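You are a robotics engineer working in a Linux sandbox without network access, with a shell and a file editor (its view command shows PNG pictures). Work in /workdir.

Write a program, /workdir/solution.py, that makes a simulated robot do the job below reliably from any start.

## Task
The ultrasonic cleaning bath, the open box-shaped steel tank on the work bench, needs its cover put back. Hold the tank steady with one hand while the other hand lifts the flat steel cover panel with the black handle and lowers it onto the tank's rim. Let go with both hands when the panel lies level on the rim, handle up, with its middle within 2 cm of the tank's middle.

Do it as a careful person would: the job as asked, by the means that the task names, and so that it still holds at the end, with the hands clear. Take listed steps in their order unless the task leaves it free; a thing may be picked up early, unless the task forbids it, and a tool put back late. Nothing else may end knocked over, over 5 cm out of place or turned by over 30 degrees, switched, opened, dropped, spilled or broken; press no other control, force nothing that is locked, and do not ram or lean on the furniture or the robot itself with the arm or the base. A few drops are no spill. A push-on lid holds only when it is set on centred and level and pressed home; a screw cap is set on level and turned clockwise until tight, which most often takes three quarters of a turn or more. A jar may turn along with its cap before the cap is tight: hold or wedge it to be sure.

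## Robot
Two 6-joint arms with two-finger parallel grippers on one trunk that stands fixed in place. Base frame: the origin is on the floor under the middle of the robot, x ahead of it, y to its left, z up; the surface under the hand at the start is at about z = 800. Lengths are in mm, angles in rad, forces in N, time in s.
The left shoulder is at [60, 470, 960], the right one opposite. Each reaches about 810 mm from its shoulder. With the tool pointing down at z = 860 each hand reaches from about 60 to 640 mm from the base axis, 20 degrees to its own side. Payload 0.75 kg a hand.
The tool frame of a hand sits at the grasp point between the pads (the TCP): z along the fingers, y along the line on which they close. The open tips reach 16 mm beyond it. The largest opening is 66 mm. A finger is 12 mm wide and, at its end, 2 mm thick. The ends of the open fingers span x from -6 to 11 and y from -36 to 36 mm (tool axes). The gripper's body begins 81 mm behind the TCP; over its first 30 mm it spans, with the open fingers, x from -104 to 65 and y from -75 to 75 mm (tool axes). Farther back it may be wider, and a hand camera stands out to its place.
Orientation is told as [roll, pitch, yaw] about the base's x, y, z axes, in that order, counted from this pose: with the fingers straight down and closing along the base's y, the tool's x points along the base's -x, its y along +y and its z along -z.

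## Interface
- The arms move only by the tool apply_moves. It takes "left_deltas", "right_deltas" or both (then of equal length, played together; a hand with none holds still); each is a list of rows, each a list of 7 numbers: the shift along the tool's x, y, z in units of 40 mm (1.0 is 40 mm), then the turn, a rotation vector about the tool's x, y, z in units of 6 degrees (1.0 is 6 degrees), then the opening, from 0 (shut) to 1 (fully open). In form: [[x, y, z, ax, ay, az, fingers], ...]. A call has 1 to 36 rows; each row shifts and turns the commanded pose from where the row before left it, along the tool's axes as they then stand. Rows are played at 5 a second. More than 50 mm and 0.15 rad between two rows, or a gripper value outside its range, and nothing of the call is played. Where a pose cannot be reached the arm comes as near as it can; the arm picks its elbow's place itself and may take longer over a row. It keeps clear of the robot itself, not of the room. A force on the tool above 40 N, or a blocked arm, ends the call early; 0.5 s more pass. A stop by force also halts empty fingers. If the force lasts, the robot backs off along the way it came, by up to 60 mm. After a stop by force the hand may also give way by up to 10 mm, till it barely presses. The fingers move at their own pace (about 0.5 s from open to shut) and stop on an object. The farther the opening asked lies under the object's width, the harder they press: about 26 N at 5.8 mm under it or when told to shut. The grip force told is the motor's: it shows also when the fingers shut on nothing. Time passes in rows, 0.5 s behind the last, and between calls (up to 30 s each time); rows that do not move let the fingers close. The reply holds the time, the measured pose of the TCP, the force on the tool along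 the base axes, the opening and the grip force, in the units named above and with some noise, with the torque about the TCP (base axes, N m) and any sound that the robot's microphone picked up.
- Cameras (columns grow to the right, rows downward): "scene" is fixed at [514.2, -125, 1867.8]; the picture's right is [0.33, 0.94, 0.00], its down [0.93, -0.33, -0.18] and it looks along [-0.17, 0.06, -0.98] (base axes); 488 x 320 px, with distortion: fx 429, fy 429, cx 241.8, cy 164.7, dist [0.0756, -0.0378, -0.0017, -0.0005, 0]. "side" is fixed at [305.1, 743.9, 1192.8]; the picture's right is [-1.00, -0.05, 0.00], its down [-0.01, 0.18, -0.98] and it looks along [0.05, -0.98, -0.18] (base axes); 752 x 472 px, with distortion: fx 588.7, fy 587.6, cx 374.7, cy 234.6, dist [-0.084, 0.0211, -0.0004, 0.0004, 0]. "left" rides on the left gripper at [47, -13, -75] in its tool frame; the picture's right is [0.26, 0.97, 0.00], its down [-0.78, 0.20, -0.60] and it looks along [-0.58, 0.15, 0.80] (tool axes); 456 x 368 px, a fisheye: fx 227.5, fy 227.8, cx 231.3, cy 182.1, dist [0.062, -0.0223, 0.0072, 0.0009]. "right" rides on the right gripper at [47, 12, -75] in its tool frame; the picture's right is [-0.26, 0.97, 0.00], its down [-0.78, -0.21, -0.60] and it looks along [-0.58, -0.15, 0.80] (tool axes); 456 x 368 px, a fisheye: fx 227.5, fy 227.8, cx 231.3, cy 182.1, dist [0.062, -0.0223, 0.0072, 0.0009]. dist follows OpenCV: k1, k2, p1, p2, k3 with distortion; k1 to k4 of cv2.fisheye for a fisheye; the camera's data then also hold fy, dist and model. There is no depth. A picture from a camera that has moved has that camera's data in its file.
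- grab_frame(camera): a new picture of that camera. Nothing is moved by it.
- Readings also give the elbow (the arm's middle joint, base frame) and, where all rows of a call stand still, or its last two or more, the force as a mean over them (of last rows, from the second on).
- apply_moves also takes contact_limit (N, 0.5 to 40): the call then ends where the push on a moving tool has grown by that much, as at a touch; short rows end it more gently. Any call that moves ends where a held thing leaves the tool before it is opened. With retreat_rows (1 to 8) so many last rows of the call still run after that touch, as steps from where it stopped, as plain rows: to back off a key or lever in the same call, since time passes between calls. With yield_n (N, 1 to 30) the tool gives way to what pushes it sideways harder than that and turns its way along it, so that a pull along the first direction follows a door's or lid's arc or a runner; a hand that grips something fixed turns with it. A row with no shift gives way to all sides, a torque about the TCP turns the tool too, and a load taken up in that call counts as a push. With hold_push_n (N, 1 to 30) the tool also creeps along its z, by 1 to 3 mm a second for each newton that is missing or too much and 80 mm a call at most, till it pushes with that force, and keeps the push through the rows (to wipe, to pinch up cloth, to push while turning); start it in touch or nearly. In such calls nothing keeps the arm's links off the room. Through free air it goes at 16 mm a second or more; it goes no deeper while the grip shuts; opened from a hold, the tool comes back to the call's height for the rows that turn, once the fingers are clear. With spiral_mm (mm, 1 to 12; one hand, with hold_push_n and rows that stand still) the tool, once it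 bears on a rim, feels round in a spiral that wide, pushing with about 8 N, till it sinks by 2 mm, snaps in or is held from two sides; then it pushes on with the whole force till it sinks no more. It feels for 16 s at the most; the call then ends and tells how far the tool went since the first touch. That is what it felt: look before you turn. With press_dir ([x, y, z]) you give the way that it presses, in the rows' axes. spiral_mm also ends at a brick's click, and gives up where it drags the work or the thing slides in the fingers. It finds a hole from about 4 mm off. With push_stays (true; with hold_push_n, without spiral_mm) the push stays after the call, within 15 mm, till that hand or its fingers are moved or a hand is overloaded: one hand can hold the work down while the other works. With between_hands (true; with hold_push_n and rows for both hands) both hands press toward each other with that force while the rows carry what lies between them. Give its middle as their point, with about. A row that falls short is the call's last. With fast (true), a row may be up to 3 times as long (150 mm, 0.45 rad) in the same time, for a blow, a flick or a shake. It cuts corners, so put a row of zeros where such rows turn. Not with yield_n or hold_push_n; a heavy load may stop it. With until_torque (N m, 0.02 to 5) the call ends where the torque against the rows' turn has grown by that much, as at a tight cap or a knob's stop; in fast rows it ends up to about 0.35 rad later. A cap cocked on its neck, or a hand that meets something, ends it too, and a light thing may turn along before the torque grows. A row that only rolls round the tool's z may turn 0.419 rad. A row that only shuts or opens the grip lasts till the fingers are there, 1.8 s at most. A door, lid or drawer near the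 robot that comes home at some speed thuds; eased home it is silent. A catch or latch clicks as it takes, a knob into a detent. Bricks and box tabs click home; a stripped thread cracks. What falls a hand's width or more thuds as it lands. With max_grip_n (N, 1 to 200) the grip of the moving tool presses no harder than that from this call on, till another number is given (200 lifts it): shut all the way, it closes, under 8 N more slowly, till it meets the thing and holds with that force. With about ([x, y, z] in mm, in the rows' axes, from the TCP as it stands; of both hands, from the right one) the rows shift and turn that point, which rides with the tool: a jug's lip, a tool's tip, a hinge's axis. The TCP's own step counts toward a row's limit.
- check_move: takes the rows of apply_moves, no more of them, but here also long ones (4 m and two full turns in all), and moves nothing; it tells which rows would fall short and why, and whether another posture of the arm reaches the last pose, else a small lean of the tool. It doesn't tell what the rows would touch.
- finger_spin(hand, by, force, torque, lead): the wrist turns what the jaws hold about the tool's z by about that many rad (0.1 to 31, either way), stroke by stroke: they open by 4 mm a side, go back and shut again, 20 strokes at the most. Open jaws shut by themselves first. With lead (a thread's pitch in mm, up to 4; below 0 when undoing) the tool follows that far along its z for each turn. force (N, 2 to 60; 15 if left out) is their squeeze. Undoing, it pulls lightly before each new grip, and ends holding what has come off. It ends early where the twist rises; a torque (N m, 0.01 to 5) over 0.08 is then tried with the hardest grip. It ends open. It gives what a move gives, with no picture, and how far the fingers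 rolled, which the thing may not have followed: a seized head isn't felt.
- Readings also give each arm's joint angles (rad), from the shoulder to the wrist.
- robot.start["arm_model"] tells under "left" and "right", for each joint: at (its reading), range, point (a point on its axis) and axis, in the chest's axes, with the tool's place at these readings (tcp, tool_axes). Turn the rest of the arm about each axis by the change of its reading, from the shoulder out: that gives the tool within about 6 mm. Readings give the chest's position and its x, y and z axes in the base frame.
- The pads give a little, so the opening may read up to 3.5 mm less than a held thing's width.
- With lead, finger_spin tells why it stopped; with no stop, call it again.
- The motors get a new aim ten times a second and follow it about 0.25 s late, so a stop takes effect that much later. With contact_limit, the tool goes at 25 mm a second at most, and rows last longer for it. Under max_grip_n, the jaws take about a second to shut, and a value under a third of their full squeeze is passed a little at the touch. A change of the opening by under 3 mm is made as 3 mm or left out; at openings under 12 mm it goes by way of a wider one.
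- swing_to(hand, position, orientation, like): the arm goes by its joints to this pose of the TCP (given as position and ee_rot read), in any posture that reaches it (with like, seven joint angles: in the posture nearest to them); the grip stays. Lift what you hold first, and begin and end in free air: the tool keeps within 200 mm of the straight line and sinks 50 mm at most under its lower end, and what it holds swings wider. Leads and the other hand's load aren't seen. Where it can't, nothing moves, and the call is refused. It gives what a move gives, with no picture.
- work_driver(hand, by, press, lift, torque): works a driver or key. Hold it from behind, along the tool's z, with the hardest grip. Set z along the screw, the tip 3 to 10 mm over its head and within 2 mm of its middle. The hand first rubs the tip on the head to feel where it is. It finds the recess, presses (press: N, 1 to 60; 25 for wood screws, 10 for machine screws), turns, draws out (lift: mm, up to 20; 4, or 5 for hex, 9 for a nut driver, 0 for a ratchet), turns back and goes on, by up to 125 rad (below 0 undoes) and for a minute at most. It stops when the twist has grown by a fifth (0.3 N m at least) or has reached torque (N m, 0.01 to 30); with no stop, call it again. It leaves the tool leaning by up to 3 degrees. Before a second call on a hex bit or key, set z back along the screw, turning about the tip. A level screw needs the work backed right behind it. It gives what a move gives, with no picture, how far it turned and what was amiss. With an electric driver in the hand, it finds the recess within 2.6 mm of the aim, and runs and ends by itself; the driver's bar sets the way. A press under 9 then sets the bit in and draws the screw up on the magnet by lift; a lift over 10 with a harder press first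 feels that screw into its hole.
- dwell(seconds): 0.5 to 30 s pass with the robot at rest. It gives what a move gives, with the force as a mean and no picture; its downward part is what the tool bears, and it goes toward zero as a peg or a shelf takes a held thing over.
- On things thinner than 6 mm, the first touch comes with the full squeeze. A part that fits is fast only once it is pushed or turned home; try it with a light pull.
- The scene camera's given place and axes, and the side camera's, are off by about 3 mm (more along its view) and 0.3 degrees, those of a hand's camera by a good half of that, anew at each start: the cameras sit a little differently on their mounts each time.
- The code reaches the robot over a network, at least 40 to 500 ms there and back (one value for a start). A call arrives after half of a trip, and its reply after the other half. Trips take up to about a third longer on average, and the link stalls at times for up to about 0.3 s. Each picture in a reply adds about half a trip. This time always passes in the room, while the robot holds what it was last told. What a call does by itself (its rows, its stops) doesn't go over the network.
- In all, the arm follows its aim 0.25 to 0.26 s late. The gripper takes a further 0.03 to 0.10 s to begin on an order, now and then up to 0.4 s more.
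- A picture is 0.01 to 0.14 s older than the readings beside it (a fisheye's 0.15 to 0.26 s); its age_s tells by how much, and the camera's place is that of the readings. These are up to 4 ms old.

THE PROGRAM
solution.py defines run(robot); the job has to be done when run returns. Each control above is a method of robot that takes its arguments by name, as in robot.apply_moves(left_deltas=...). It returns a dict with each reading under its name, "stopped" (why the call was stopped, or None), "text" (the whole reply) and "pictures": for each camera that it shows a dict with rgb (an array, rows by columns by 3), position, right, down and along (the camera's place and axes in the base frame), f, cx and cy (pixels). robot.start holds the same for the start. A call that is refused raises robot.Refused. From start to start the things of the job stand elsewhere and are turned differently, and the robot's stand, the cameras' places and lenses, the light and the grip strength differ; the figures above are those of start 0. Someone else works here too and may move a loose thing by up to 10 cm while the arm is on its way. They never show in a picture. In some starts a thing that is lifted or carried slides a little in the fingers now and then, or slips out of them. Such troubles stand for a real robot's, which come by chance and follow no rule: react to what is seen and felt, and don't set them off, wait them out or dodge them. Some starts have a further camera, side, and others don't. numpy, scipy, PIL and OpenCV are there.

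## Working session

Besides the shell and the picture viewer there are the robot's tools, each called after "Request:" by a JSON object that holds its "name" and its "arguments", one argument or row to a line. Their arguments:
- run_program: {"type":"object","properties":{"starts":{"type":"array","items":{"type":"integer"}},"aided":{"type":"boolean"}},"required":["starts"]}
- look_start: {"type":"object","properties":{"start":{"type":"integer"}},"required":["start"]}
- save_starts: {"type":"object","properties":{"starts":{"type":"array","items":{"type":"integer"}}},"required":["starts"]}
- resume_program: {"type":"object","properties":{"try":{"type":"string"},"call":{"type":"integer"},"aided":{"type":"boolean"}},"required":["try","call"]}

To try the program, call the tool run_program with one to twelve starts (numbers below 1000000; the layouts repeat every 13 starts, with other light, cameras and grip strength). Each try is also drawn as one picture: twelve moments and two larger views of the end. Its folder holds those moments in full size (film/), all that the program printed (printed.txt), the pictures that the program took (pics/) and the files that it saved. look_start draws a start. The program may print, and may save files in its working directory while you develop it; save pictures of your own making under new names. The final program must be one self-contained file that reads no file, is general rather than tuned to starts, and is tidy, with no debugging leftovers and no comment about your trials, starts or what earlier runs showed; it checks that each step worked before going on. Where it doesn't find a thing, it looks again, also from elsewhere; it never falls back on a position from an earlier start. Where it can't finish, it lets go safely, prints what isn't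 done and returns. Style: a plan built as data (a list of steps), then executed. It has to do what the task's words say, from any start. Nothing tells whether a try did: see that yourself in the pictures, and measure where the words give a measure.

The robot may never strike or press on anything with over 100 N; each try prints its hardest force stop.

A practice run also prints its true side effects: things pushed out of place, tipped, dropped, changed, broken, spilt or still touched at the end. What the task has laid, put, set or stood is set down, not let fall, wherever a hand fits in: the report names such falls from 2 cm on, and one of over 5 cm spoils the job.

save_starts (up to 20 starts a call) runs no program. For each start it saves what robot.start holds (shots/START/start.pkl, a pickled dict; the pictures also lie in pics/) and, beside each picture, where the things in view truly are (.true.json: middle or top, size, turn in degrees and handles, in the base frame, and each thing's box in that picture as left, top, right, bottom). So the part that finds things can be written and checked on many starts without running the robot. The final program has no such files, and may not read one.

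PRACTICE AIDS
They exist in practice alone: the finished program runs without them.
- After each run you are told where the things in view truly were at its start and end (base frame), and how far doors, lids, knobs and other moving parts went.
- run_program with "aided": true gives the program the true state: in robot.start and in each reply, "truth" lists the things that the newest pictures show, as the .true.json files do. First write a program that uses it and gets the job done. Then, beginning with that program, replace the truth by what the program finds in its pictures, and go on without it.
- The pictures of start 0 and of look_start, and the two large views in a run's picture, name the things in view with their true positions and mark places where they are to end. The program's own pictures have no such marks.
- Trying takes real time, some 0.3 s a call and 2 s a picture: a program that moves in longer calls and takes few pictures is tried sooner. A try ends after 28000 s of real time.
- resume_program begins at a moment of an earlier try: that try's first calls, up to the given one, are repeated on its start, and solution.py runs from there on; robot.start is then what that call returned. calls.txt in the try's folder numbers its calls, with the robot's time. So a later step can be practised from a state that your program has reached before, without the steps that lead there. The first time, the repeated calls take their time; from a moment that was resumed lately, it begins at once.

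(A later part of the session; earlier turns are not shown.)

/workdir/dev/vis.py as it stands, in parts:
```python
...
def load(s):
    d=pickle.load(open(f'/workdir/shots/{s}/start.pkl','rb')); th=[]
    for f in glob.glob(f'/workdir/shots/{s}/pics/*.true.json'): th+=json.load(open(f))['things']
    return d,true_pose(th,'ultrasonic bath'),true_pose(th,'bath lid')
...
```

```bash
cd /workdir; cat dev/p2_vision.py
```

```text
# ------------------------------------------------------------------ vision

class Outline:
    """Points on a thing's edges, with their directions and the faces that meet there."""

    def __init__(self, edges, spacing, has_handle):
        points, tangents, faces = [], [], []
        for start, end, normals in edges:
            on_edge = spread_along(np.array(start), np.array(end), spacing)
            points += list(on_edge)
            tangents += [unit(np.subtract(end, start))] * len(on_edge)
            faces += [normals] * len(on_edge)
        self.points, self.tangents, self.faces = (np.array(a, float) for a in (points, tangents, faces))
        self.has_handle = has_handle

    def facing(self, eye):
        """The points and directions that show from eye, given in the thing's frame."""
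        shows = (np.einsum("nkj,nj->nk", self.faces, unit(eye - self.points)) > 0.03).any(axis=1)
        points, tangents = [self.points[shows]], [self.tangents[shows]]
        if self.has_handle:
            for flank in handle_flanks(eye, BAR_RADIUS):
                points.append(flank)
                tangents.append(HANDLE_TANGENTS)
        return np.vstack(points), np.vstack(tangents)


def spread_along(start, end, spacing):
    count = max(1, round(np.linalg.norm(end - start) / spacing))
    return start + np.outer((np.arange(count) + 0.5) / count, end - start)


def rectangle_edges(half, z, top, walls):
    corners = [np.array([sx * half[0], sy * half[1], z]) for sx, sy in ((1, 1), (-1, 1), (-1, -1), (1, -1))]
    for start, end in zip(corners, corners[1:] + corners[:1]):
        wall = unit(np.cross(end - start, UP))
        yield start, end, (top if top is not None else wall, wall if walls else top)


def tank_edges():
    yield from rectangle_edges(TANK_HALF, TANK_HEIGHT, UP, walls=True)
    yield from rectangle_edges(OPENING_HALF, TANK_HEIGHT, UP, walls=False)


def tank_side_edges():
    yield from rectangle_edges(TANK_HALF, TANK_FEET, None, walls=True)
    for sx, sy in itertools.product((-1, 1), repeat=2):
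        x, y = (TANK_HALF - 1) * [sx, sy]
        yield (x, y, TANK_FEET), (x, y, TANK_HEIGHT), ((sx, 0, 0), (0, sy, 0))


def handle_flanks(eye, distance):
    across = unit(np.cross(HANDLE_TANGENTS, HANDLE_POINTS - eye))
    return HANDLE_POINTS + distance * across, HANDLE_POINTS - distance * across


HANDLE_PIECES = [spread_along(a, b, 5) for a, b in zip(HANDLE_LINE, HANDLE_LINE[1:])]
HANDLE_POINTS = np.vstack(HANDLE_PIECES)
HANDLE_TANGENTS = np.repeat(unit(np.diff(HANDLE_LINE, axis=0)), [len(p) for p in HANDLE_PIECES], axis=0)
RIM = Outline(tank_edges(), 10, has_handle=False)
TANK = Outline([*tank_edges(), *tank_side_edges()], 7, has_handle=False)
LID = Outline(rectangle_edges(LID_HALF, PLATE, UP, walls=False), 6, has_handle=True)


@dataclass
class Sighting:
    pose: Pose
    match: float    # share of the points in view that lie on an edge in the picture
    points: int     # how many do
    handle: float   # share of the handle's points in view that are dark
    spread: float   # how uncertain the middle's place is


def sample(image, pixels):
    pixels = np.asarray(pixels, np.float32)
    grid = pixels.reshape(len(pixels), -1, 2)
    values = cv2.remap(image, grid, None, cv2.INTER_LINEAR, borderMode=cv2.BORDER_CONSTANT)
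    return values.reshape(pixels.shape[:-1] + image.shape[2:])


def edge_field(tones, clear, faint):
    """Edge strength, from 0 to 1, times the cosine and sine of twice the edge's normal."""
    gx = cv2.Sobel(tones, cv2.CV_32F, 1, 0) / 8
    gy = cv2.Sobel(tones, cv2.CV_32F, 0, 1) / 8
    xx, yy, xy = (gx * gx).sum(2), (gy * gy).sum(2), (gx * gy).sum(2)
    return np.dstack([xx - yy, 2 * xy]) * (clear / (xx + yy + faint ** 2))[..., None]


def doubled(normals):
    x, y = normals[..., 0], normals[..., 1]
    return np.stack([x * x - y * y, 2 * x * y], axis=-1)


def distinct_best(pixels, scores, count):
    """Indices of the best trials, leaving out those that look like a better one."""
    chosen, left = [], np.argsort(-scores)[:400]
    while len(left) and len(chosen) < count:
        chosen.append(left[0])
        left = left[np.median(np.linalg.norm(pixels[left] - pixels[left[0]], axis=2), axis=1) > 6]
    return chosen


class View:
    """One picture, with what the given solids hide masked out."""

    def __init__(self, picture, solids):
        self.picture = picture
        self.eye = np.asarray(picture["position"], float)
        self.axes = np.array([picture[k] for k in ("right", "down", "along")], float)
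        logs = np.log(cv2.GaussianBlur(picture["rgb"].astype(np.float32), (0, 0), 0.7) + 12)
        self.light = logs.mean(axis=2)
        self.warmth = logs[..., 0] - logs[..., 2]
        self.greenness = logs[..., 1] - self.light
        self.tones = np.dstack([self.light, 1.2 * self.warmth])
        self.clear = self._unhidden(solids)

    def project(self, points):
        camera = self.picture
        x, y, z = np.moveaxis((points - self.eye) @ self.axes.T, -1, 0)
        k = camera.get("dist", np.zeros(5))
        if camera.get("model") == "fisheye":
            radius = np.hypot(x, y) + 1e-9
            angle = np.minimum(np.arctan2(radius, z), 1.7)
            square = angle * angle
            scale = angle * (1 + square * (k[0] + square * (k[1] + square * (k[2] + square * k[3])))) / radius
            u, v = x * scale, y * scale
        else:
            x, y = x / np.maximum(z, 1), y / np.maximum(z, 1)
            square = np.minimum(x * x + y * y, 1.2)
            scale = 1 + square * (k[0] + square * (k[1] + square * k[4]))
            u = x * scale + 2 * k[2] * x * y + k[3] * (square + 2 * x * x)
            v = y * scale + 2 * k[3] * x * y + k[2] * (square + 2 * y * y)
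        return np.stack([camera["cx"] + camera["f"] * u, camera["cy"] + camera.get("fy", camera["f"]) * v], axis=-1)

    def _unhidden(self, solids):
        hidden = np.zeros(self.light.shape, np.uint8)
        for solid in solids:
            points = with_midpoints(solid)
            points = points[unit(points - self.eye) @ self.axes[2] > 0.15]
            if len(points) >= 3:
                pixels = np.clip(self.project(points), -3000, 3000).astype(np.int32)
                cv2.fillConvexPoly(hidden, cv2.convexHull(pixels), 1)
        if self.picture.get("model") == "fisheye":
            rows, columns = np.indices(hidden.shape)
            hidden[np.hypot(columns - self.picture["cx"], rows - self.picture["cy"]) > 1.06 * self.picture["f"]] = 1
        hidden[[0, -1], :] = hidden[:, [0, -1]] = 1
        return 1 - cv2.dilate(hidden, np.ones((7, 7), np.uint8)).astype(np.float32)

    def search(self, outline, z, region, count=4):
        """Likely level poses of a thing that stands at height z within region (x0, x1, y0, y1)."""
        cell, reach = 3.0, 54
        xs = np.arange(region[0] - reach * cell, region[1] + reach * cell, cell)
        ys = np.arange(region[2] - reach * cell, region[3] + reach * cell, cell)

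        def from_above(image, height):
            return sample(image, self.project(np.dstack([*np.meshgrid(xs, ys), np.full((len(ys), len(xs)), height)])))

        def response(image, points, weights):
            kernel = np.zeros((2 * reach + 1,) * 2, np.float32)
            columns, rows = np.round(points[:, :2] / cell).astype(int).T + reach
            np.add.at(kernel, (rows, columns), weights / len(points))
            return cv2.filter2D(image, -1, kernel, borderType=cv2.BORDER_CONSTANT)

        top = z + outline.points[0, 2]
        field = edge_field(from_above(self.tones, top), (from_above(self.clear, top) > 0.99).astype(np.float32), 0.04)
        field = cv2.GaussianBlur(field, (0, 0), 1.0)
        if outline.has_handle:
            dark = cv2.morphologyEx(from_above(self.light, z + BAR_HEIGHT), cv2.MORPH_BLACKHAT, np.ones((7, 7)))
            dark = np.minimum(dark / 0.6, 1) * from_above(self.clear, z + BAR_HEIGHT)
            dark = cv2.GaussianBlur(dark, (0, 0), 1.0)
        best, best_yaw = np.full(field.shape[:2], -1.0), np.zeros(field.shape[:2])
        for yaw in np.arange(0, 180, 3) * DEG:
            R = turn(UP, yaw)
            normals = doubled(np.cross(outline.tangents, UP) @ R.T)
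            score = sum(response(field[..., i], outline.points @ R.T, normals[:, i]) for i in range(2))
            if outline.has_handle:
                score += 0.4 * response(dark, HANDLE_POINTS @ R.T, 1.0)
            best_yaw[score > best] = yaw
            best = np.maximum(best, score)
        best, best_yaw = best[reach:-reach, reach:-reach], best_yaw[reach:-reach, reach:-reach]
        poses = []
        for _ in range(count):
            row, column = np.unravel_index(best.argmax(), best.shape)
            poses.append(level_pose(xs[column + reach], ys[row + reach], z, best_yaw[row, column]))
            best[max(row - 4, 0):row + 5, max(column - 4, 0):column + 5] = -1
        return poses

    def fit(self, outline, guess, doubt, pivot=None, trials=0):
        """The pose near guess that lays the outline on the picture's edges.

        doubt holds how far the guess may be off: three shifts, and three turns about pivot.
        """
        doubt = np.asarray(doubt, float)
        pivot = guess.p if pivot is None else pivot

        def moved(errors, points):
            errors = np.atleast_2d(errors) * doubt
            turns = Rotation.from_rotvec(errors[:, 3:]).as_matrix()
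            return (points - pivot) @ turns.transpose(0, 2, 1) + (pivot + errors[:, :3])[:, None]

        def pose_of(error):
            return Pose(moved(error, guess.p[None])[0, 0], Rotation.from_rotvec((error * doubt)[3:]).as_matrix() @ guess.R)

        def traced(error):
            points, tangents = outline.facing(pose_of(error).inverse().apply(self.eye))
            points, tangents = guess.apply(points), tangents @ guess.R.T
            pixels = self.project(moved(error, points)[0])
            along = unit(self.project(moved(error, points + tangents)[0]) - pixels)
            return points, pixels, along[:, ::-1] * [1, -1]

        def refined(error):
            for reach in (7, 5, 3, 2, 2):
                points, pixels, normals = traced(error)
                shown = sample(self.clear, pixels) > 0.99
                if shown.sum() < 12:
                    return -1, Sighting(guess, 0.0, 0, 0.0, np.inf)
                points, pixels, normals = points[shown], pixels[shown], normals[shown]
                offsets, strength = self._nearest_edges(pixels, normals, reach)
                nudged = self.project(moved(error + 0.01 * np.eye(6), points))
                slopes = ((nudged - pixels) * normals).sum(axis=2).T / 0.01
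                step = np.zeros(6)
                for _ in range(4):
                    misfit = offsets - slopes @ step
                    weights = 0.3 * strength / (1 + (misfit / (0.3 * reach)) ** 2) ** 2
                    information = slopes.T @ (slopes * weights[:, None]) + np.eye(6)
                    step = np.linalg.solve(information, slopes.T @ (weights * offsets) - error)
                error = error + step
            on_edge = (np.abs(misfit) < 1.2) & (strength > 0.3)
            pose = pose_of(error)
            middle = (moved(error + 0.01 * np.eye(6), guess.p[None])[:, 0] - pose.p) / 0.01
            spread = np.sqrt(np.trace(middle.T @ np.linalg.inv(information) @ middle))
            handle = self._dark_share(pose) if outline.has_handle else 0.0
            merit = (strength * on_edge).sum() + 30 * handle - 0.5 * error @ error
            return merit, Sighting(pose, on_edge.mean(), int(on_edge.sum()), handle, spread)

        starts = [np.zeros(6)]
        if trials:
            points, _, normals = traced(starts[0])
            points, normals = points[::2], normals[::2]
            field = cv2.GaussianBlur(edge_field(self.tones, self.clear, 0.03), (0, 0), 3.0)
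            random = np.random.default_rng(0)
            errors = random.normal(size=(trials, 6))
            for scatter in (0.3, 0.12, 0.0):
                pixels = self.project(moved(errors, points))
                scores = (sample(field, pixels) * doubled(normals)).sum(axis=(1, 2)) - 0.05 * (errors ** 2).sum(axis=1)
                leaders = errors[distinct_best(pixels, scores, 12)]
                around = leaders[:, None] + scatter * random.normal(size=(len(leaders), trials // 24, 6))
                errors = np.vstack([leaders, around.reshape(-1, 6)])
            starts += list(leaders[:8])
        return max((refined(start) for start in starts), key=lambda result: result[0])[1]

    def clutter(self, near):
        """A map of what is neither bare bench nor one of the known solids."""
        xs, ys = np.meshgrid(np.arange(STAND_FRONT + 40, 600, 10), np.arange(-300, 300, 10) + near[1])
        pixels = self.project(np.dstack([xs, ys, np.full(xs.shape, BENCH_Z)]))
        colours = np.dstack([self.light, self.warmth, self.greenness])
        bench = np.median(sample(colours, pixels)[sample(self.clear, pixels) > 0.99], axis=0)
        light, warmth, greenness = np.moveaxis(colours - bench, -1, 0)
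        odd = (light < -1.0) | (warmth > 0.35) | (np.abs(greenness) > 0.12) | ((warmth < -0.3) & (light < -0.3))
        odd = cv2.morphologyEx((odd * self.clear).astype(np.float32), cv2.MORPH_OPEN, np.ones((3, 3)))
        odd = cv2.GaussianBlur(cv2.dilate(odd, np.ones((7, 7))), (0, 0), 3)

        def at(points):
            pixels = self.project(points)
            in_view = sample(np.ones_like(odd), pixels)
            return sample(odd, pixels) + 0.25 * (1 - in_view)

        return at

    def _nearest_edges(self, pixels, normals, reach):
        """For each point, the offset along its normal to the most fitting edge, and that edge's strength."""
        offsets = np.arange(-reach - 1.5, reach + 2, 0.5)
        across = pixels[:, None] + offsets[:, None] * normals[:, None]
        along = normals[:, None, ::-1] * [1, -1]
        profile = sum(sample(self.tones, across + shift * along) for shift in (-1.5, 0, 1.5)) / 3
        slope = np.linalg.norm(profile[:, 4:] - profile[:, :-4], axis=2) / 2
        left, middle, right = slope[:, :-2], slope[:, 1:-1], slope[:, 2:]
        offsets = offsets[3:-3]
        strength = middle ** 2 / (middle ** 2 + 0.025 ** 2) * (middle >= left) * (middle >= right)
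        strength *= sample(self.clear, across[:, 3:-3])
        choice = (strength * middle ** 0.3 * np.exp(-0.5 * (offsets / reach) ** 2)).argmax(axis=1)
        pick = np.arange(len(pixels)), choice
        bend = left[pick] - 2 * middle[pick] + right[pick]
        fine = 0.25 * (left[pick] - right[pick]) / np.minimum(bend, -1e-6)
        return offsets[choice] + np.clip(fine, -0.25, 0.25), strength[pick]

    def _dark_share(self, lid):
        flanks = handle_flanks(lid.inverse().apply(self.eye), 2.2 * BAR_RADIUS)
        pixels = self.project(lid.apply(np.stack([HANDLE_POINTS, *flanks])))
        shown = sample(self.clear, pixels).min(axis=0) > 0.99
        if shown.sum() < 3:
            return 0.0
        middle, left, right = sample(self.light, pixels)
        return float(((left + right) / 2 - middle > 0.25)[shown].mean())
```

```bash
cd /workdir; cat dev/p3_plan.py; cat dev/vis.py; cat dev/t3.py
```

```text
# ------------------------------------------------------- choosing the grip

ARM_SPAN = 605.0        # shoulder to wrist, with the elbow straight
EASY_SPAN = 562.0       # beyond this the elbow's friction swamps the force reading
LONGEST_SPAN = 596.0
CARRY_Z = RIM_Z + 55
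LOOK_BACK = 75.0
STAND = box((-250, STAND_FRONT), (-620, 620), (BENCH_Z - 20, STAND_TOP))
LID_SOLID = box(LID_HALF[:1] * [-1, 1], LID_HALF[1:] * [-1, 1], (0, BAR_HEIGHT))
PALM_POINTS = np.unique(np.vstack([with_midpoints(part) for part in palm_parts("right")]), axis=0)


def posture(shoulder, positions, rotations):
    """For tool poses: the span to the wrist, the wrist's bend, the forearm's and the hand's roll, and the forearm's direction."""
    across, along = rotations[..., 1], rotations[..., 2]
    reach = positions - WRIST * along - shoulder
    span = np.linalg.norm(reach, axis=-1)
    heading = np.arctan2(reach[..., 1], reach[..., 0])
    slope = np.arcsin(reach[..., 2] / span) - np.arccos(np.minimum(span / ARM_SPAN, 1))
    forearm = np.stack([np.cos(slope) * np.cos(heading), np.cos(slope) * np.sin(heading), np.sin(slope)], axis=-1)
    elbow_axis = np.stack([-np.sin(heading), np.cos(heading), 0 * heading], axis=-1)
    wrist_axis = unit(np.cross(forearm, along))
    bend = np.arccos(np.clip((forearm * along).sum(-1), -1, 1))
    forearm_roll = np.arccos(np.clip((wrist_axis * elbow_axis).sum(-1), -1, 1))
    hand_roll = np.arccos(np.clip((wrist_axis * across).sum(-1), -1, 1))
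    return span, bend, forearm_roll, hand_roll, forearm


@dataclass(frozen=True)
class Grip:
    """The hand on the handle: leaning along the bar, rolled about it, and set off from its middle."""
    lean: float
    roll: float
    offset: float

    @property
    def retreat(self):
        """The way off the bar, in the cover's frame."""
        return turn([1, 0, 0], self.roll) @ UP

    @property
    def tool(self):
        """The tool's pose in the cover's frame."""
        R = turn([1, 0, 0], self.roll) @ turn([0, 1, 0], -self.lean) @ FINGERS_DOWN
        return Pose(np.array([self.offset, 0, BAR_HEIGHT]) + 1.5 * self.retreat, R)

    @property
    def gap(self):
        """The widest useful opening at which the lower finger still clears the plate."""
        room = self.tool.apply(finger_parts(0)[0][:4] * [[1, 0, 1]])[:, 2].min() - PLATE - 3
        return float(np.clip(2 * (room / max(abs(np.sin(self.roll)), 0.01) - 2), 0, 48))

    def backed(self, lid, distance):
        return lid @ self.tool.shifted(distance * self.retreat)


def seat_on(tank, shoulder):
    """The cover's pose on the rim, with its x pointing away from the shoulder."""
    away = (tank.p - shoulder) @ tank.R[:, 0] > 0
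    return level_pose(*tank.p[:2], RIM_Z, tank.yaw + (0 if away else np.pi))


def bearing(shoulder, pose):
    """The pose's yaw, unwrapped about the arm's heading towards it."""
    heading = np.arctan2(*(pose.p - shoulder)[1::-1])
    return heading + wrap(pose.yaw - heading)


def lift_path(lid, tank):
    """The cover's poses from where it lies up to carrying height, drawing away from the tank's wall."""
    path = [lid.shifted(25 * UP)]
    aside = np.zeros(3)
    if lid.p[2] < RIM_Z - 20:
        edge = lid.apply(LID.points)
        local = tank.inverse().apply(edge[distance_to_tank(tank, edge).argmin()])[:2]
        wall = np.argmax(np.abs(local) - TANK_HALF)
        aside = tank.R[:, wall] * np.sign(local[wall]) * max(0, 45 - distance_to_tank(tank, edge).min())
        path.append(lid.shifted(aside + 65 * UP))
    return path + [level_pose(*(lid.p + aside)[:2], CARRY_Z, lid.yaw)]


def carry_path(start, seat, shoulder):
    """The cover's poses at carrying height from start to over its seat."""
    first, last = bearing(shoulder, start), bearing(shoulder, seat)
    return [level_pose(*(start.p + share * (seat.p - start.p))[:2], CARRY_Z, first + share * (last - first))
            for share in np.linspace(0, 1, 11)[1:]]


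def choose_grip(lid, tank, shoulder, clutter):
    """The cheapest grip that clears the surroundings and reaches the seat, with the cover's pose to match."""
    seat = seat_on(tank, shoulder)
    grips = [Grip(lean * DEG, roll * DEG, offset) for lean in range(20, 59, 2) for roll in range(-38, 11, 3)
             for offset in (0, -6, -12, -18)]
    grips = [g for g in grips if g.gap >= 26 and g.tool.apply(PALM_POINTS)[:, 2].min() > PLATE + 7]
    in_lid = np.array([g.tool.p for g in grips]), np.array([g.tool.R for g in grips])
    retreats = np.array([g.retreat for g in grips])
    awkwardness = np.array([(g.lean / (45 * DEG)) ** 4 + (g.roll / (25 * DEG)) ** 2 + (g.offset / 12) ** 2 for g in grips])

    def tools(poses, back=0.0):
        positions = np.stack([pose.apply(in_lid[0] + back * retreats) for pose in poses], axis=1)
        return positions, np.stack([pose.R @ in_lid[1] for pose in poses], axis=1)

    def short_of(values, least, scale):
        return (np.maximum(least - values, 0).reshape(len(grips), -1).max(axis=1) / scale) ** 2

    best = None
    for turned in (lid, lid @ level_pose(0, 0, 0, np.pi)):
        lift = lift_path(turned, tank)
        route = [turned, lift[0], turned.shifted((CARRY_Z - lid.p[2]) / 2 * UP), *lift[1:]]
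        span, bend, forearm_roll, hand_roll, _ = posture(shoulder, *tools(route + carry_path(lift[-1], seat, shoulder)))
        cost = (awkwardness + short_of(-span, -EASY_SPAN, 9) + short_of(span, 190, 10)
                + short_of(bend, 0.45, 0.1) + short_of(-bend, -1.85, 0.08)
                + short_of(-forearm_roll, -2.3, 0.15) + short_of(-hand_roll, -2.5, 0.1))
        for back in (0, LOOK_BACK):
            positions, rotations = (a[:, 0] for a in tools([turned], back))
            forearm = posture(shoulder, positions, rotations)[4]
            wrist = positions - WRIST * rotations[..., 2]
            arm = wrist[:, None, None] - forearm[:, None, None] * np.array([40, 90, 140])[:, None, None] + rod(0, 0, 25)[:8]
            points = np.concatenate([PALM_POINTS @ rotations.transpose(0, 2, 1) + positions[:, None],
                                     arm.reshape(len(grips), -1, 3)], axis=1)
            over_stand = np.hypot(np.maximum(points[..., 0] - STAND_FRONT, 0), np.maximum(points[..., 2] - STAND_TOP, 0))
            cost += short_of(over_stand, 30, 6)
            if lid.p[2] < RIM_Z - 20:
                cost += short_of(distance_to_tank(tank, points), 35, 6)
                beyond_lid = (np.abs(turned.inverse().apply(points)[..., :2]) > LID_HALF - 10).any(axis=-1)
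                cost += 15 * (clutter(points) * beyond_lid * (points[..., 2] < RIM_Z + 20)).max(axis=1) ** 2
        index = cost.argmin()
        if best is None or cost[index] < best[0]:
            best = cost[index], grips[index], turned
    return best

import sys,pickle,json,glob,time
exec(open('/workdir/dev/p1_base.py').read()); exec(open('/workdir/dev/p2_vision.py').read())
np.set_printoptions(precision=1,suppress=True,linewidth=170)
def solids(read,cam):
    out=[]
    for h in('left','right'):
        t=tool_pose(read,h); parts=finger_parts(read[h+'_finger_gap'])+palm_parts(h)[:(1 if h==cam else 4)]
        out+=[t.apply(p) for p in parts]
        if h!=cam:
            e=np.array(read[h+'_elbow']); out+=[rod(t.apply([0,0,-WRIST]),e,32),rod(e,np.array([60,470 if h=='left' else -470,960]),32)]
    return out
def overlay(v,items,tag='',S=1):
    im=v.picture['rgb'].copy(); im[v.clear<.5]=(im[v.clear<.5]*0.6+[0,0,70]).astype(np.uint8)
    im=cv2.resize(im,None,fx=S,fy=S,interpolation=cv2.INTER_CUBIC)
    for o,pose,col in items:
        P,_=o.facing(pose.inverse().apply(v.eye))
        for u in v.project(pose.apply(P)): cv2.circle(im,(int(round((u[0]+.5)*S-.5)),int(round((u[1]+.5)*S-.5))),1,col,-1)
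    cv2.putText(im,tag,(5,18),0,0.5,(0,255,0),2); return im
def sheet(ims,name,n=4):
    H=max(i.shape[0] for i in ims);W=max(i.shape[1] for i in ims)
    ims=[np.pad(i,((0,H-i.shape[0]),(0,W-i.shape[1]),(0,0))) for i in ims]
    while len(ims)%n: ims.append(ims[0]*0)
    cv2.imwrite(name,np.vstack([np.hstack(ims[i:i+n]) for i in range(0,len(ims),n)])[...,::-1])
def true_pose(things,name):
    for t in things:
        if t['name']==name: return level_pose(*t['centre'][:2],t['centre'][2]-t['size'][2]/2,t['yaw']*DEG)
def load(s):
    d=pickle.load(open(f'/workdir/shots/{s}/start.pkl','rb')); th=[]
    for f in glob.glob(f'/workdir/shots/{s}/pics/*.true.json'): th+=json.load(open(f))['things']
    return d,true_pose(th,'ultrasonic bath'),true_pose(th,'bath lid')
def rep(s,t): return f'd={s.pose.p-t.p} dyaw={wrap(s.pose.yaw-t.yaw,np.pi)/DEG:.1f} tilt={s.pose.tilt/DEG:.1f} m={s.match:.2f} n={s.points} h={s.handle:.2f} sp={s.spread:.1f}'
exec(open('/workdir/dev/p3_plan.py').read())
exec(open('/workdir/dev/vis.py').read())
S=np.array([60,-470,960.]); ims=[]
for s in map(int,sys.argv[1:]):
    d,tank,lid=load(s); t0=time.time()
    v=View(d['pictures']['scene'],solids(d,'scene')+[tank_corners(tank),STAND,lid.apply(LID_SOLID)])
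    cl=v.clutter(lid.p)
    c,g,l=choose_grip(lid,tank,S,cl)
    seat=seat_on(tank,S); T=seat.shifted((CARRY_Z-RIM_Z)*UP)@g.tool; T0=l@g.tool
    a=posture(S,T.p,T.R); b=posture(S,T0.p,T0.R)
    print(s,f'cost {c:.1f} lean {g.lean/DEG:.0f} roll {g.roll/DEG:.0f} off {g.offset} gap {g.gap:.0f} yaw {l.yaw/DEG:.0f} palm {g.tool.apply(PALM_POINTS)[:,2].min()-PLATE:.0f} | hover span {a[0]:.0f} bend {a[1]:.2f} | pick span {b[0]:.0f} bend {b[1]:.2f} q4 {b[2]:.2f} q6 {b[3]:.2f} tankclr {distance_to_tank(tank,T0.apply(PALM_POINTS)).min():.0f}  {time.time()-t0:.1f}s')
    im=v.picture['rgb'].copy()
    odd=[c.cell_contents for c in cl.__closure__ if isinstance(c.cell_contents,np.ndarray)][0]
    im=(im*(1-.5*odd[...,None])+odd[...,None]*[120,0,0]).astype(np.uint8)
    for u in v.project(T0.apply(PALM_POINTS)): cv2.circle(im,(int(u[0]),int(u[1])),1,(0,255,0),-1)
    cv2.putText(im,str(s),(5,18),0,0.5,(0,255,0),2); ims.append(im)
sheet([ims[i] for i in (0,3,5,6,12,13,17,19)] if len(ims)>19 else ims,'/workdir/pics/m.png')
```

```bash
cd /workdir; cat solution.py; cat dev/kin.py; cat summ.py
```

```text
import numpy as np, pickle, time
from scipy.spatial.transform import Rotation as Rot
np.set_printoptions(precision=1, suppress=True, linewidth=160)
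DOWN = np.diag([-1.0, 1.0, -1.0])
def rot_of(rpy): return Rot.from_euler('xyz', rpy).as_matrix() @ DOWN
def rpy_of(R): return Rot.from_matrix(R @ DOWN).as_euler('xyz')
def rows_between(p0,R0,p1,R1,g,n):
    rv=Rot.from_matrix(R0.T@R1).as_rotvec()/n
    rows=[];R=R0
    for i in range(n):
        rows.append([*(R.T@(p1-p0)/n/40),*(rv/np.radians(6)),g]); R=R@Rot.from_rotvec(rv).as_matrix()
    return [[float(v) for v in r] for r in rows]
class Rig:
    def __init__(s,robot):
        s.r=robot; s.last=robot.start
        s.cmd={h:s.pose(h) for h in('left','right')}; s.g={'left':1.0,'right':1.0}
    def pose(s,h): return np.array(s.last[h+'_position'],float),rot_of(s.last[h+'_ee_rot'])
    def show(s,h,tag=''):
        p,R=s.pose(h); c,Rc=s.cmd[h]
        print(tag,h,'t',s.last['time'],'p',p,'err',p-c,'rerr',np.degrees(Rot.from_matrix(R@Rc.T).as_rotvec()),'F',s.last[h+'_wrist_force'],'T',s.last[h+'_wrist_torque'],'gap',s.last[h+'_finger_gap'],s.last[h+'_grasp_force'],'q',s.last[h+'_joint angles'],'stop',s.last['stopped'])
    def go(s,step=30,rstep=0.12,hold=0,kw={},**T):
        n=1
        for h,(p,R,g) in T.items():
            p0,R0=s.cmd[h]
            n=max(n,int(np.ceil(np.linalg.norm(np.array(p)-p0)/step)),int(np.ceil(Rot.from_matrix(R0.T@R).magnitude()/rstep)))
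        a={}
        for h,(p,R,g) in T.items():
            a[h+'_deltas']=rows_between(*s.cmd[h],np.array(p,float),R,g,n)+[[0,0,0,0,0,0,g]]*hold
            s.cmd[h]=(np.array(p,float),R)
        s.last=s.r.apply_moves(**a,**kw)
        for h in T: s.show(h)
        return s.last
def truth(rep,name):
    for t in rep.get('truth',[]):
        if t['name']==name: return t
def run(robot):
    g=Rig(robot); log=[]
    def snap(cam,tag):
        f=robot.grab_frame(camera=cam)
        log.append(dict(tag=tag,cam=cam,pic=f['pictures'][cam],truth=f.get('truth'),read={k:v for k,v in g.last.items() if k not in('pictures','truth','text')}))
        return f
    def tankrep(tag):
        k=truth(robot.grab_frame(camera='scene'),'ultrasonic bath'); print('  TANK',tag,k['centre'],k['yaw'],'gap',g.last['left_finger_gap'],g.last['left_grasp_force'],g.last['left_position'],g.last['time']); return k
    g.go(left=([320,380,1060],rot_of([0,0,0]),1.0),right=([200,-520,1150],rot_of([0,0,0]),1.0))
    snap('side','xz')
    g.go(left=([320,380,1060],rot_of([0,0,-np.pi/2]),1.0)); snap('side','yz')
    g.go(left=([320,380,1060],rot_of([0,0,-np.pi/2]),0.15),hold=4); snap('side','yz shut')
    g.go(left=([280,380,1130],rot_of([0,0,-0.4]),1.0))
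    tank=tankrep('start'); c=np.array(tank['centre'])
    corner=np.array([c[0]-88,c[1]+135,935.])
    d=np.array([1,-1,0])/2**.5
    R=rot_of([0,-np.radians(80),-np.pi/4])
    p=corner-d*55+[0,0,110]
    g.last=robot.swing_to(hand='left',position=list(p),orientation=list(rpy_of(R)),like=[0.5,-0.3,0,2.7,-0.4,-0.7,0.3]); g.cmd['left']=(p,R); g.show('left','swung')
    g.go(left=(corner-d*50,R,1.0),step=20); snap('left','facing')
    g.go(left=(corner+d*8,R,1.0),step=6); snap('left','astride')
    for force in (3,5,7,9):
        g.go(left=(*g.cmd['left'],0.0),hold=2,kw=dict(max_grip_n=force)); print(g.last['text'][-300:]); tankrep(f'{force} N')
        for i in range(3):
            g.last=robot.dwell(seconds=15); tankrep(f'{force} N')
    pickle.dump(log,open('log.pkl','wb'))
import sys; sys.path.insert(0,'/workdir/dev')
from lib0 import *
from scipy.optimize import least_squares
d=pickle.load(open('/workdir/shots/0/start.pkl','rb'))
def fk(h,q,pts=False):
    m=d['arm_model'][h]; R=np.eye(3); t=np.zeros(3); P=[]
    for qi,a,p,ax in zip(q,m['at'],m['point'],m['axis']):
        p=np.array(p); P.append(R@p+t+[0,0,960])
        Ri=Rot.from_rotvec(np.array(ax)*(qi-a)).as_matrix()
        t=t+R@(p-Ri@p); R=R@Ri
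    out=(R@np.array(m['tcp'])+t+[0,0,960], R@np.array(m['tool_axes']).T)
    return (*out,P) if pts else out
def ik(h,p,R,q0):
    def f(q):
        a,b=fk(h,q); return np.r_[(a-p)/200,Rot.from_matrix(b@R.T).as_rotvec(),q[2]]
    s=least_squares(f,q0); return s.x,s.cost
if __name__=='__main__':
    np.set_printoptions(precision=2)
    print(fk('left',[0.534, -0.344, 0.0, 2.62, 1.545, 0.195, -1.698])[0])
    for cx,cy in ((448,50),(448,100),(448,150),(498,100)):
        for pitch in (0,10,20,30):
          for z in (920,):
            corner=np.array([cx-88,cy+135,z]); dd=np.array([1,-1,0])/2**.5
            R=rot_of([0,-np.radians(90-pitch),-np.pi/4])
            for off in ((0,0),(-30,90)):
                q,c=ik('left',corner+dd*off[0]+[0,0,off[1]],R,[0.5,-.4,0,2.7,-0.3,-0.6,0.3])
                print(cx,cy,pitch,off,q,round(c,5),fk('left',q,True)[2][5])
import pickle, json, glob, sys, numpy as np
for s in map(int,sys.argv[1:]):
    d=pickle.load(open(f'shots/{s}/start.pkl','rb'))
    th={}
    for f in glob.glob(f'shots/{s}/pics/*.true.json'):
        for t in json.load(open(f))['things']: th[t['name']]=t
    print('==',s,list(d['pictures']),'L',d['left_position'],'R',d['right_position'],'scene',d['pictures']['scene']['position'],d['pictures']['scene']['f'],d['pictures']['scene']['rgb'].shape, d['arm_model']['left']['point'][1], d['chest position'])
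    for n,t in th.items():
        if 'size' in t: print('   ',n,t['centre'],t['size'],t['yaw'],t['tilt'],t['foot_top_z'],t.get('handles',''))
```

```bash
cd /workdir; python dev/t3.py $(seq 0 19); python summ.py 0 3 7
```

```text
0 cost 30.7 lean 56 roll -8 off -6 gap 48 yaw -92 palm 14 | hover span 585 bend 0.94 | pick span 469 bend 1.71 q4 0.51 q6 2.52 tankclr 62  0.2s
1 cost 7.5 lean 56 roll -11 off -18 gap 40 yaw 7 palm 13 | hover span 573 bend 0.87 | pick span 401 bend 0.72 q4 1.67 q6 2.08 tankclr 44  0.2s
2 cost 1.7 lean 48 roll -14 off 0 gap 26 yaw -8 palm 27 | hover span 564 bend 0.91 | pick span 385 bend 0.79 q4 1.34 q6 1.87 tankclr 66  0.2s
3 cost 33.3 lean 58 roll -20 off -18 gap 26 yaw -3 palm 9 | hover span 593 bend 0.81 | pick span 453 bend 1.16 q4 1.24 q6 1.87 tankclr 32  0.2s
4 cost 5.1 lean 54 roll -17 off -12 gap 26 yaw -8 palm 16 | hover span 573 bend 0.82 | pick span 364 bend 1.02 q4 1.30 q6 2.07 tankclr 73  0.2s
5 cost 1.7 lean 48 roll -14 off 0 gap 26 yaw -5 palm 27 | hover span 564 bend 0.91 | pick span 321 bend 0.93 q4 1.22 q6 2.11 tankclr 78  0.2s
6 cost 31.9 lean 56 roll -5 off -12 gap 48 yaw 91 palm 15 | hover span 585 bend 0.98 | pick span 291 bend 0.98 q4 1.41 q6 2.72 tankclr 263  0.2s
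7 cost 43.0 lean 58 roll -20 off -18 gap 26 yaw -11 palm 9 | hover span 590 bend 0.87 | pick span 422 bend 1.14 q4 1.26 q6 1.95 tankclr 47  0.2s
8 cost 2.5 lean 52 roll -5 off -6 gap 48 yaw 8 palm 22 | hover span 566 bend 0.99 | pick span 305 bend 0.70 q4 1.76 q6 2.39 tankclr 59  0.2s
9 cost 33.6 lean 58 roll -8 off -18 gap 48 yaw 6 palm 10 | hover span 608 bend 1.08 | pick span 433 bend 0.80 q4 1.55 q6 2.07 tankclr 36  0.2s
10 cost 18.5 lean 58 roll -20 off -18 gap 26 yaw 13 palm 9 | hover span 590 bend 0.87 | pick span 333 bend 0.88 q4 1.76 q6 2.18 tankclr 99  0.2s
11 cost 18.3 lean 58 roll -20 off -18 gap 26 yaw 15 palm 9 | hover span 593 bend 0.81 | pick span 414 bend 0.75 q4 1.74 q6 1.94 tankclr 69  0.2s
12 cost 11.2 lean 56 roll -11 off -12 gap 40 yaw -71 palm 13 | hover span 577 bend 0.88 | pick span 433 bend 1.54 q4 0.68 q6 2.37 tankclr 52  0.2s
13 cost 30.7 lean 56 roll -8 off -6 gap 48 yaw -92 palm 14 | hover span 585 bend 0.94 | pick span 469 bend 1.71 q4 0.51 q6 2.52 tankclr 62  0.2s
14 cost 7.5 lean 56 roll -11 off -18 gap 40 yaw 7 palm 13 | hover span 573 bend 0.87 | pick span 401 bend 0.72 q4 1.67 q6 2.08 tankclr 44  0.2s
15 cost 1.7 lean 48 roll -14 off 0 gap 26 yaw -8 palm 27 | hover span 564 bend 0.91 | pick span 385 bend 0.79 q4 1.34 q6 1.87 tankclr 66  0.2s
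16 cost 30.1 lean 58 roll -11 off -18 gap 43 yaw -3 palm 10 | hover span 604 bend 1.01 | pick span 437 bend 1.06 q4 1.29 q6 2.05 tankclr 37  0.2s
17 cost 5.1 lean 54 roll -17 off -12 gap 26 yaw -8 palm 16 | hover span 573 bend 0.82 | pick span 364 bend 1.02 q4 1.30 q6 2.07 tankclr 73  0.2s
18 cost 1.7 lean 48 roll -14 off 0 gap 26 yaw -5 palm 27 | hover span 564 bend 0.91 | pick span 321 bend 0.93 q4 1.22 q6 2.11 tankclr 78  0.2s
19 cost 30.3 lean 56 roll -2 off -12 gap 48 yaw 91 palm 15 | hover span 589 bend 1.03 | pick span 297 bend 1.00 q4 1.37 q6 2.65 tankclr 263  0.2s
== 0 ['scene', 'right', 'left', 'side'] L [277.2, 85.4, 1101.3] R [315.6, -161.6, 1101.9] scene [ 514.2 -125.  1867.8] 429.0 (320, 488, 3) [60.0, 470.0, 0.0] [0.1, -0.1, 960.0]
    ultrasonic bath [448.0, 100.0, 890.0] [270.0, 176.0, 180.0] 90.0 0 [800.0, 980.0] 
    bath lid [359.0, -299.0, 816.0] [262.0, 168.0, 31.0] 88.0 0 [800.0, 831.0] [[359.0, -299.0, 826.0]]
    air duster [342.0, -500.0, 883.0] [55.0, 135.0, 167.0] 90.0 0 [800.0, 967.0] 
    badge blank [520.0, -370.0, 803.0] [58.0, 58.0, 6.0] -90.0 0 [800.0, 806.0] 
    macro pad [540.0, 300.0, 810.0] [130.0, 85.0, 21.0] -90.0 0 [800.0, 821.0] 
== 3 ['scene', 'right', 'left', 'side'] L [307.3, 176.3, 1101.7] R [279.3, -78.6, 1100.8] scene [ 399.9   70.8 1840.6] 427.5 (320, 488, 3) [60.0, 470.0, 0.0] [0.1, -0.1, 960.0]
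    ultrasonic bath [448.0, 150.0, 890.0] [270.0, 176.0, 180.0] 90.0 0 [800.0, 980.0] 
    bath lid [397.0, -91.0, 816.0] [262.0, 168.0, 31.0] -3.0 0 [800.0, 831.0] [[397.0, -91.0, 826.0]]
    macro pad [540.0, 350.0, 810.0] [130.0, 85.0, 21.0] -90.0 0 [800.0, 821.0] 
    air duster [342.0, -450.0, 883.0] [55.0, 135.0, 167.0] 90.0 0 [800.0, 967.0] 
== 7 ['scene', 'right', 'left', 'side'] L [316.1, 161.1, 1101.6] R [267.4, -113.0, 1101.5] scene [ 749.  -277.9 2118.4] 429.0 (320, 488, 3) [60.0, 470.0, 0.0] [-0.0, -0.0, 960.0]
    ultrasonic bath [498.0, 100.0, 890.0] [270.0, 176.0, 180.0] 90.0 0 [800.0, 980.0] 
    bath lid [428.0, -167.0, 816.0] [262.0, 168.0, 31.0] -11.0 0 [800.0, 831.0] [[428.0, -167.0, 826.0]]
    macro pad [590.0, 300.0, 810.0] [130.0, 85.0, 21.0] -90.0 0 [800.0, 821.0] 
```

View /workdir/pics/m.png

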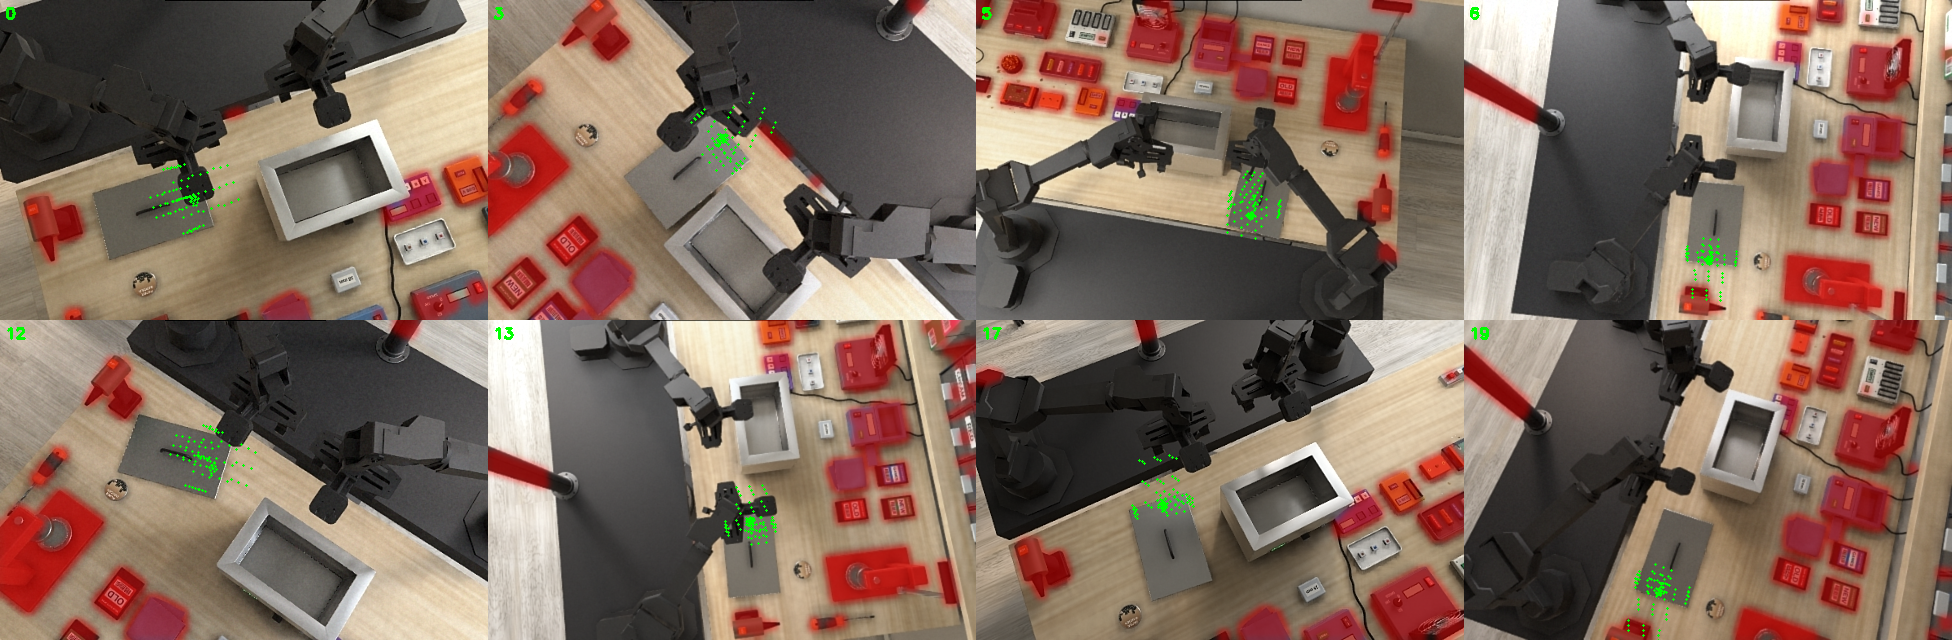

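```bash
cd /workdir; python dev/kin.py | awk '$3==10'; python - <<'E'
import pickle
d=pickle.load(open('/workdir/shots/0/start.pkl','rb'))
print(d['arm_model']['right']['range'], d['arm_model']['right']['at']); print(d['arm_model']['right']['point']); print(d['arm_model']['right']['axis']); print(d.keys())
E
python summ.py $(seq 0 12) | grep -E "==|lid|duster" | cut -c1-90; ls runs/004_start0; head -30 runs/004_start0/calls.txt; grep -n -i "left the\|stop [^N]" runs/00*/printed.txt | cut -c1-600 | head
```

```text
448 50 10 (0, 0) [ 0.74  0.22 -0.    2.6  -0.05 -1.08  0.02] 0.0 [220.87 324.   954.76]
448 50 10 (-30, 90) [ 0.73 -0.25  0.    2.65 -0.09 -0.65  0.06] 0.0 [ 199.66  345.22 1044.75]
448 100 10 (0, 0) [ 0.54  0.18  0.    2.71 -0.27 -1.15  0.07] 0.0 [220.87 374.   954.75]
448 100 10 (-30, 90) [ 0.49 -0.35 -0.    2.74 -0.47 -0.68  0.32] 0.0 [ 199.67  395.23 1044.75]
448 150 10 (0, 0) [ 0.28  0.15 -0.    2.78 -0.54 -1.21  0.11] 0.0 [220.87 424.01 954.75]
448 150 10 (-30, 90) [ 0.18 -0.42  0.    2.79 -0.9  -0.81  0.59] 0.0 [ 199.69  445.25 1044.75]
498 100 10 (0, 0) [ 0.43  0.24  0.    2.55 -0.4  -1.07  0.14] 0.0 [270.88 374.01 954.75]
498 100 10 (-30, 90) [ 0.38 -0.19  0.    2.59 -0.62 -0.74  0.41] 0.0 [ 249.68  395.24 1044.75]
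[[-3.05433, 3.05433], [-1.81514, 1.22173], [0.0, 0.0], [0.03491, 3.10669], [-3.05433, 3.05433], [-1.8326, 2.19911], [-3.05433, 3.05433]] [0.87842, 0.16476, 0.0, 1.22016, 0.00087, 1.76819, 0.87458]
[[60.0, -470.0, -48.1], [60.0, -470.0, 0.0], [60.0, -470.0, 0.0], [128.9, -386.9, 286.2], [254.4, -235.6, 323.1], [317.1, -160.0, 341.6], [316.3, -160.9, 236.9]]
[[0.0, 0.0, 1.0], [-0.7697, 0.6384, 0.0], [0.0, 0.0, 0.0], [-0.7697, 0.6384, 0.0], [0.6274, 0.7565, 0.1848], [-0.7698, 0.6383, 0.0009], [-0.008, -0.0083, -0.9999]]
dict_keys(['stopped', 'text', 'time', 'left_position', 'left_ee_rot', 'left_wrist_force', 'left_wrist_torque', 'left_finger_gap', 'left_grasp_force', 'left_joint angles', 'left_elbow', 'right_position', 'right_ee_rot', 'right_wrist_force', 'right_wrist_torque', 'right_finger_gap', 'right_grasp_force', 'right_joint angles', 'right_elbow', 'chest position', 'chest axes', 'pictures', 'arm_model'])
== 0 ['scene', 'right', 'left', 'side'] L [277.2, 85.4, 1101.3] R [315.6, -161.6, 1101.9] 
    bath lid [359.0, -299.0, 816.0] [262.0, 168.0, 31.0] 88.0 0 [800.0, 831.0] [[359.0, -2
    air duster [342.0, -500.0, 883.0] [55.0, 135.0, 167.0] 90.0 0 [800.0, 967.0] 
== 1 ['scene', 'right', 'left', 'side'] L [313.8, 165.3, 1101.7] R [267.5, -112.3, 1101.8]
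    bath lid [495.0, -156.0, 816.0] [262.0, 168.0, 31.0] -173.0 0 [800.0, 831.0] [[495.0, 
    air duster [342.0, -500.0, 883.0] [55.0, 135.0, 167.0] 90.0 0 [800.0, 967.0] 
== 2 ['scene', 'right', 'left', 'side'] L [272.4, 100.2, 1124.0] R [311.0, -169.8, 1126.0]
    bath lid [477.0, -253.0, 816.0] [262.0, 168.0, 31.0] -8.0 0 [800.0, 831.0] [[477.0, -2
    air duster [342.0, -550.0, 883.0] [55.0, 135.0, 167.0] 90.0 0 [800.0, 967.0] 
== 3 ['scene', 'right', 'left', 'side'] L [307.3, 176.3, 1101.7] R [279.3, -78.6, 1100.8] 
    bath lid [397.0, -91.0, 816.0] [262.0, 168.0, 31.0] -3.0 0 [800.0, 831.0] [[397.0, -91
    air duster [342.0, -450.0, 883.0] [55.0, 135.0, 167.0] 90.0 0 [800.0, 967.0] 
== 4 ['scene', 'right', 'left', 'side'] L [261.5, 126.8, 1102.1] R [272.5, -98.5, 1101.9] 
    bath lid [394.0, -206.0, 816.0] [262.0, 168.0, 31.0] -8.0 0 [800.0, 831.0] [[394.0, -2
== 5 ['scene', 'right', 'left', 'side'] L [274.5, 94.1, 1101.9] R [309.9, -172.2, 1102.2] 
    bath lid [332.0, -221.0, 816.0] [262.0, 168.0, 31.0] -5.0 0 [800.0, 831.0] [[332.0, -2
    air duster [342.0, -550.0, 883.0] [55.0, 135.0, 167.0] 90.0 0 [800.0, 967.0] 
== 6 ['scene', 'right', 'left', 'side'] L [272.4, 101.2, 1127.0] R [263.4, -121.6, 1102.2]
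    bath lid [356.0, -264.0, 816.0] [262.0, 168.0, 31.0] -89.0 0 [800.0, 831.0] [[356.0, -
    air duster [342.0, -500.0, 883.0] [55.0, 135.0, 167.0] 90.0 0 [800.0, 967.0] 
== 7 ['scene', 'right', 'left', 'side'] L [316.1, 161.1, 1101.6] R [267.4, -113.0, 1101.5]
    bath lid [428.0, -167.0, 816.0] [262.0, 168.0, 31.0] -11.0 0 [800.0, 831.0] [[428.0, -
== 8 ['scene', 'right', 'left', 'side'] L [278.2, 82.8, 1101.5] R [310.8, -170.0, 1101.9] 
    bath lid [389.0, -202.0, 816.0] [262.0, 168.0, 31.0] -172.0 0 [800.0, 831.0] [[389.0, 
    air duster [342.0, -550.0, 883.0] [55.0, 135.0, 167.0] 90.0 0 [800.0, 967.0] 
== 9 ['scene', 'right', 'left', 'side'] L [284.7, 211.6, 1156.7] R [272.4, -99.1, 1130.2] 
    bath lid [473.0, -96.0, 816.0] [262.0, 168.0, 31.0] 6.0 0 [800.0, 831.0] [[473.0, -96.
    air duster [343.0, -450.0, 883.0] [55.0, 135.0, 167.0] 90.0 0 [800.0, 967.0] 
== 10 ['scene', 'right', 'left', 'side'] L [309.4, 174.2, 1130.0] R [268.5, -110.4, 1101.8
    bath lid [408.0, -172.0, 816.0] [262.0, 168.0, 31.0] -167.0 0 [800.0, 831.0] [[408.0, 
== 11 ['scene', 'right', 'left', 'side'] L [314.4, 162.8, 1101.8] R [283.2, -62.6, 1101.5]
    bath lid [493.0, -123.0, 816.0] [262.0, 168.0, 31.0] -165.0 0 [800.0, 831.0] [[493.0, 
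    air duster [343.0, -450.0, 883.0] [55.0, 135.0, 167.0] 90.0 0 [800.0, 967.0] 
== 12 ['scene', 'right', 'left', 'side'] L [281.0, 71.8, 1101.1] R [267.9, -112.4, 1102.5]
    bath lid [360.0, -302.0, 816.0] [262.0, 168.0, 31.0] -71.0 0 [800.0, 831.0] [[360.0, -
    air duster [343.0, -500.0, 883.0] [55.0, 135.0, 167.0] 90.0 0 [800.0, 967.0] 
calls.txt
film
film.png
log.pkl
pics
printed.txt
solution.py
1 3.2 s apply_moves
2 3.3 s grab_frame
3 6.8 s apply_moves
4 7.0 s grab_frame
5 9.1 s apply_moves
6 9.2 s grab_frame
7 11.9 s apply_moves
8 12.0 s grab_frame
9 15.5 s swing_to
10 17.3 s apply_moves
11 17.4 s grab_frame
12 20.1 s apply_moves
13 20.3 s grab_frame
14 26.4 s apply_moves
15 26.5 s grab_frame
16 42.2 s dwell
17 42.3 s grab_frame
18 58.0 s dwell
19 58.1 s grab_frame
20 73.8 s dwell
21 74.0 s grab_frame
22 75.2 s apply_moves
23 75.4 s grab_frame
24 91.1 s dwell
25 91.2 s grab_frame
26 106.9 s dwell
27 107.0 s grab_frame
28 122.7 s dwell
29 122.8 s grab_frame
30 124.2 s apply_moves
runs/002_start0/printed.txt:46: left t 13.6 p [325.8 267.2 940.5] err [-48.3  46.3   0.5] rerr [-0.4  0.3 -0.1] F [3.4, -4.1, -0.1] T [0.09, -0.05, 0.0] gap 66.0 0.1 q [0.532, -0.342, 0.0, 2.616, 1.511, 0.201, -1.67] stop stopped in row 2 (left hand): the force on the tool changed by as much as was asked; the commanded pose now lies on the row's line, as far along as the tool got
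runs/003_start1/printed.txt:23: right t 31.9 p [ 493.4 -156.9  836.4] err [-23.1 -19.3 -16.3] rerr [-0.7  1.6 -0. ] F [8.1, 6.6, 1.0] T [-0.23, 0.25, -0.02] gap 7.3 23.9 q [0.627, 0.796, 0.0, 1.086, 0.0, 1.297, 0.499] stop stopped in row 4 (left hand): the held thing left the tool; the commanded pose is now the measured one
runs/003_start1/printed.txt:32: right t 42.1 p [ 561.8 -286.4  997.1] err [ 209.4 -921.3  -49.4] rerr [  5.9  -0.4 159.1] F [-27.8, -10.2, -13.8] T [0.14, -0.36, 0.01] gap 7.3 24.1 q [0.354, 0.761, 0.0, 0.607, -0.01, 1.822, -0.539] stop stopped in row 5 (right hand): the force on the tool passed its limit at 40 N (the readings are from after the stop); the commanded pose is now the measured one
```

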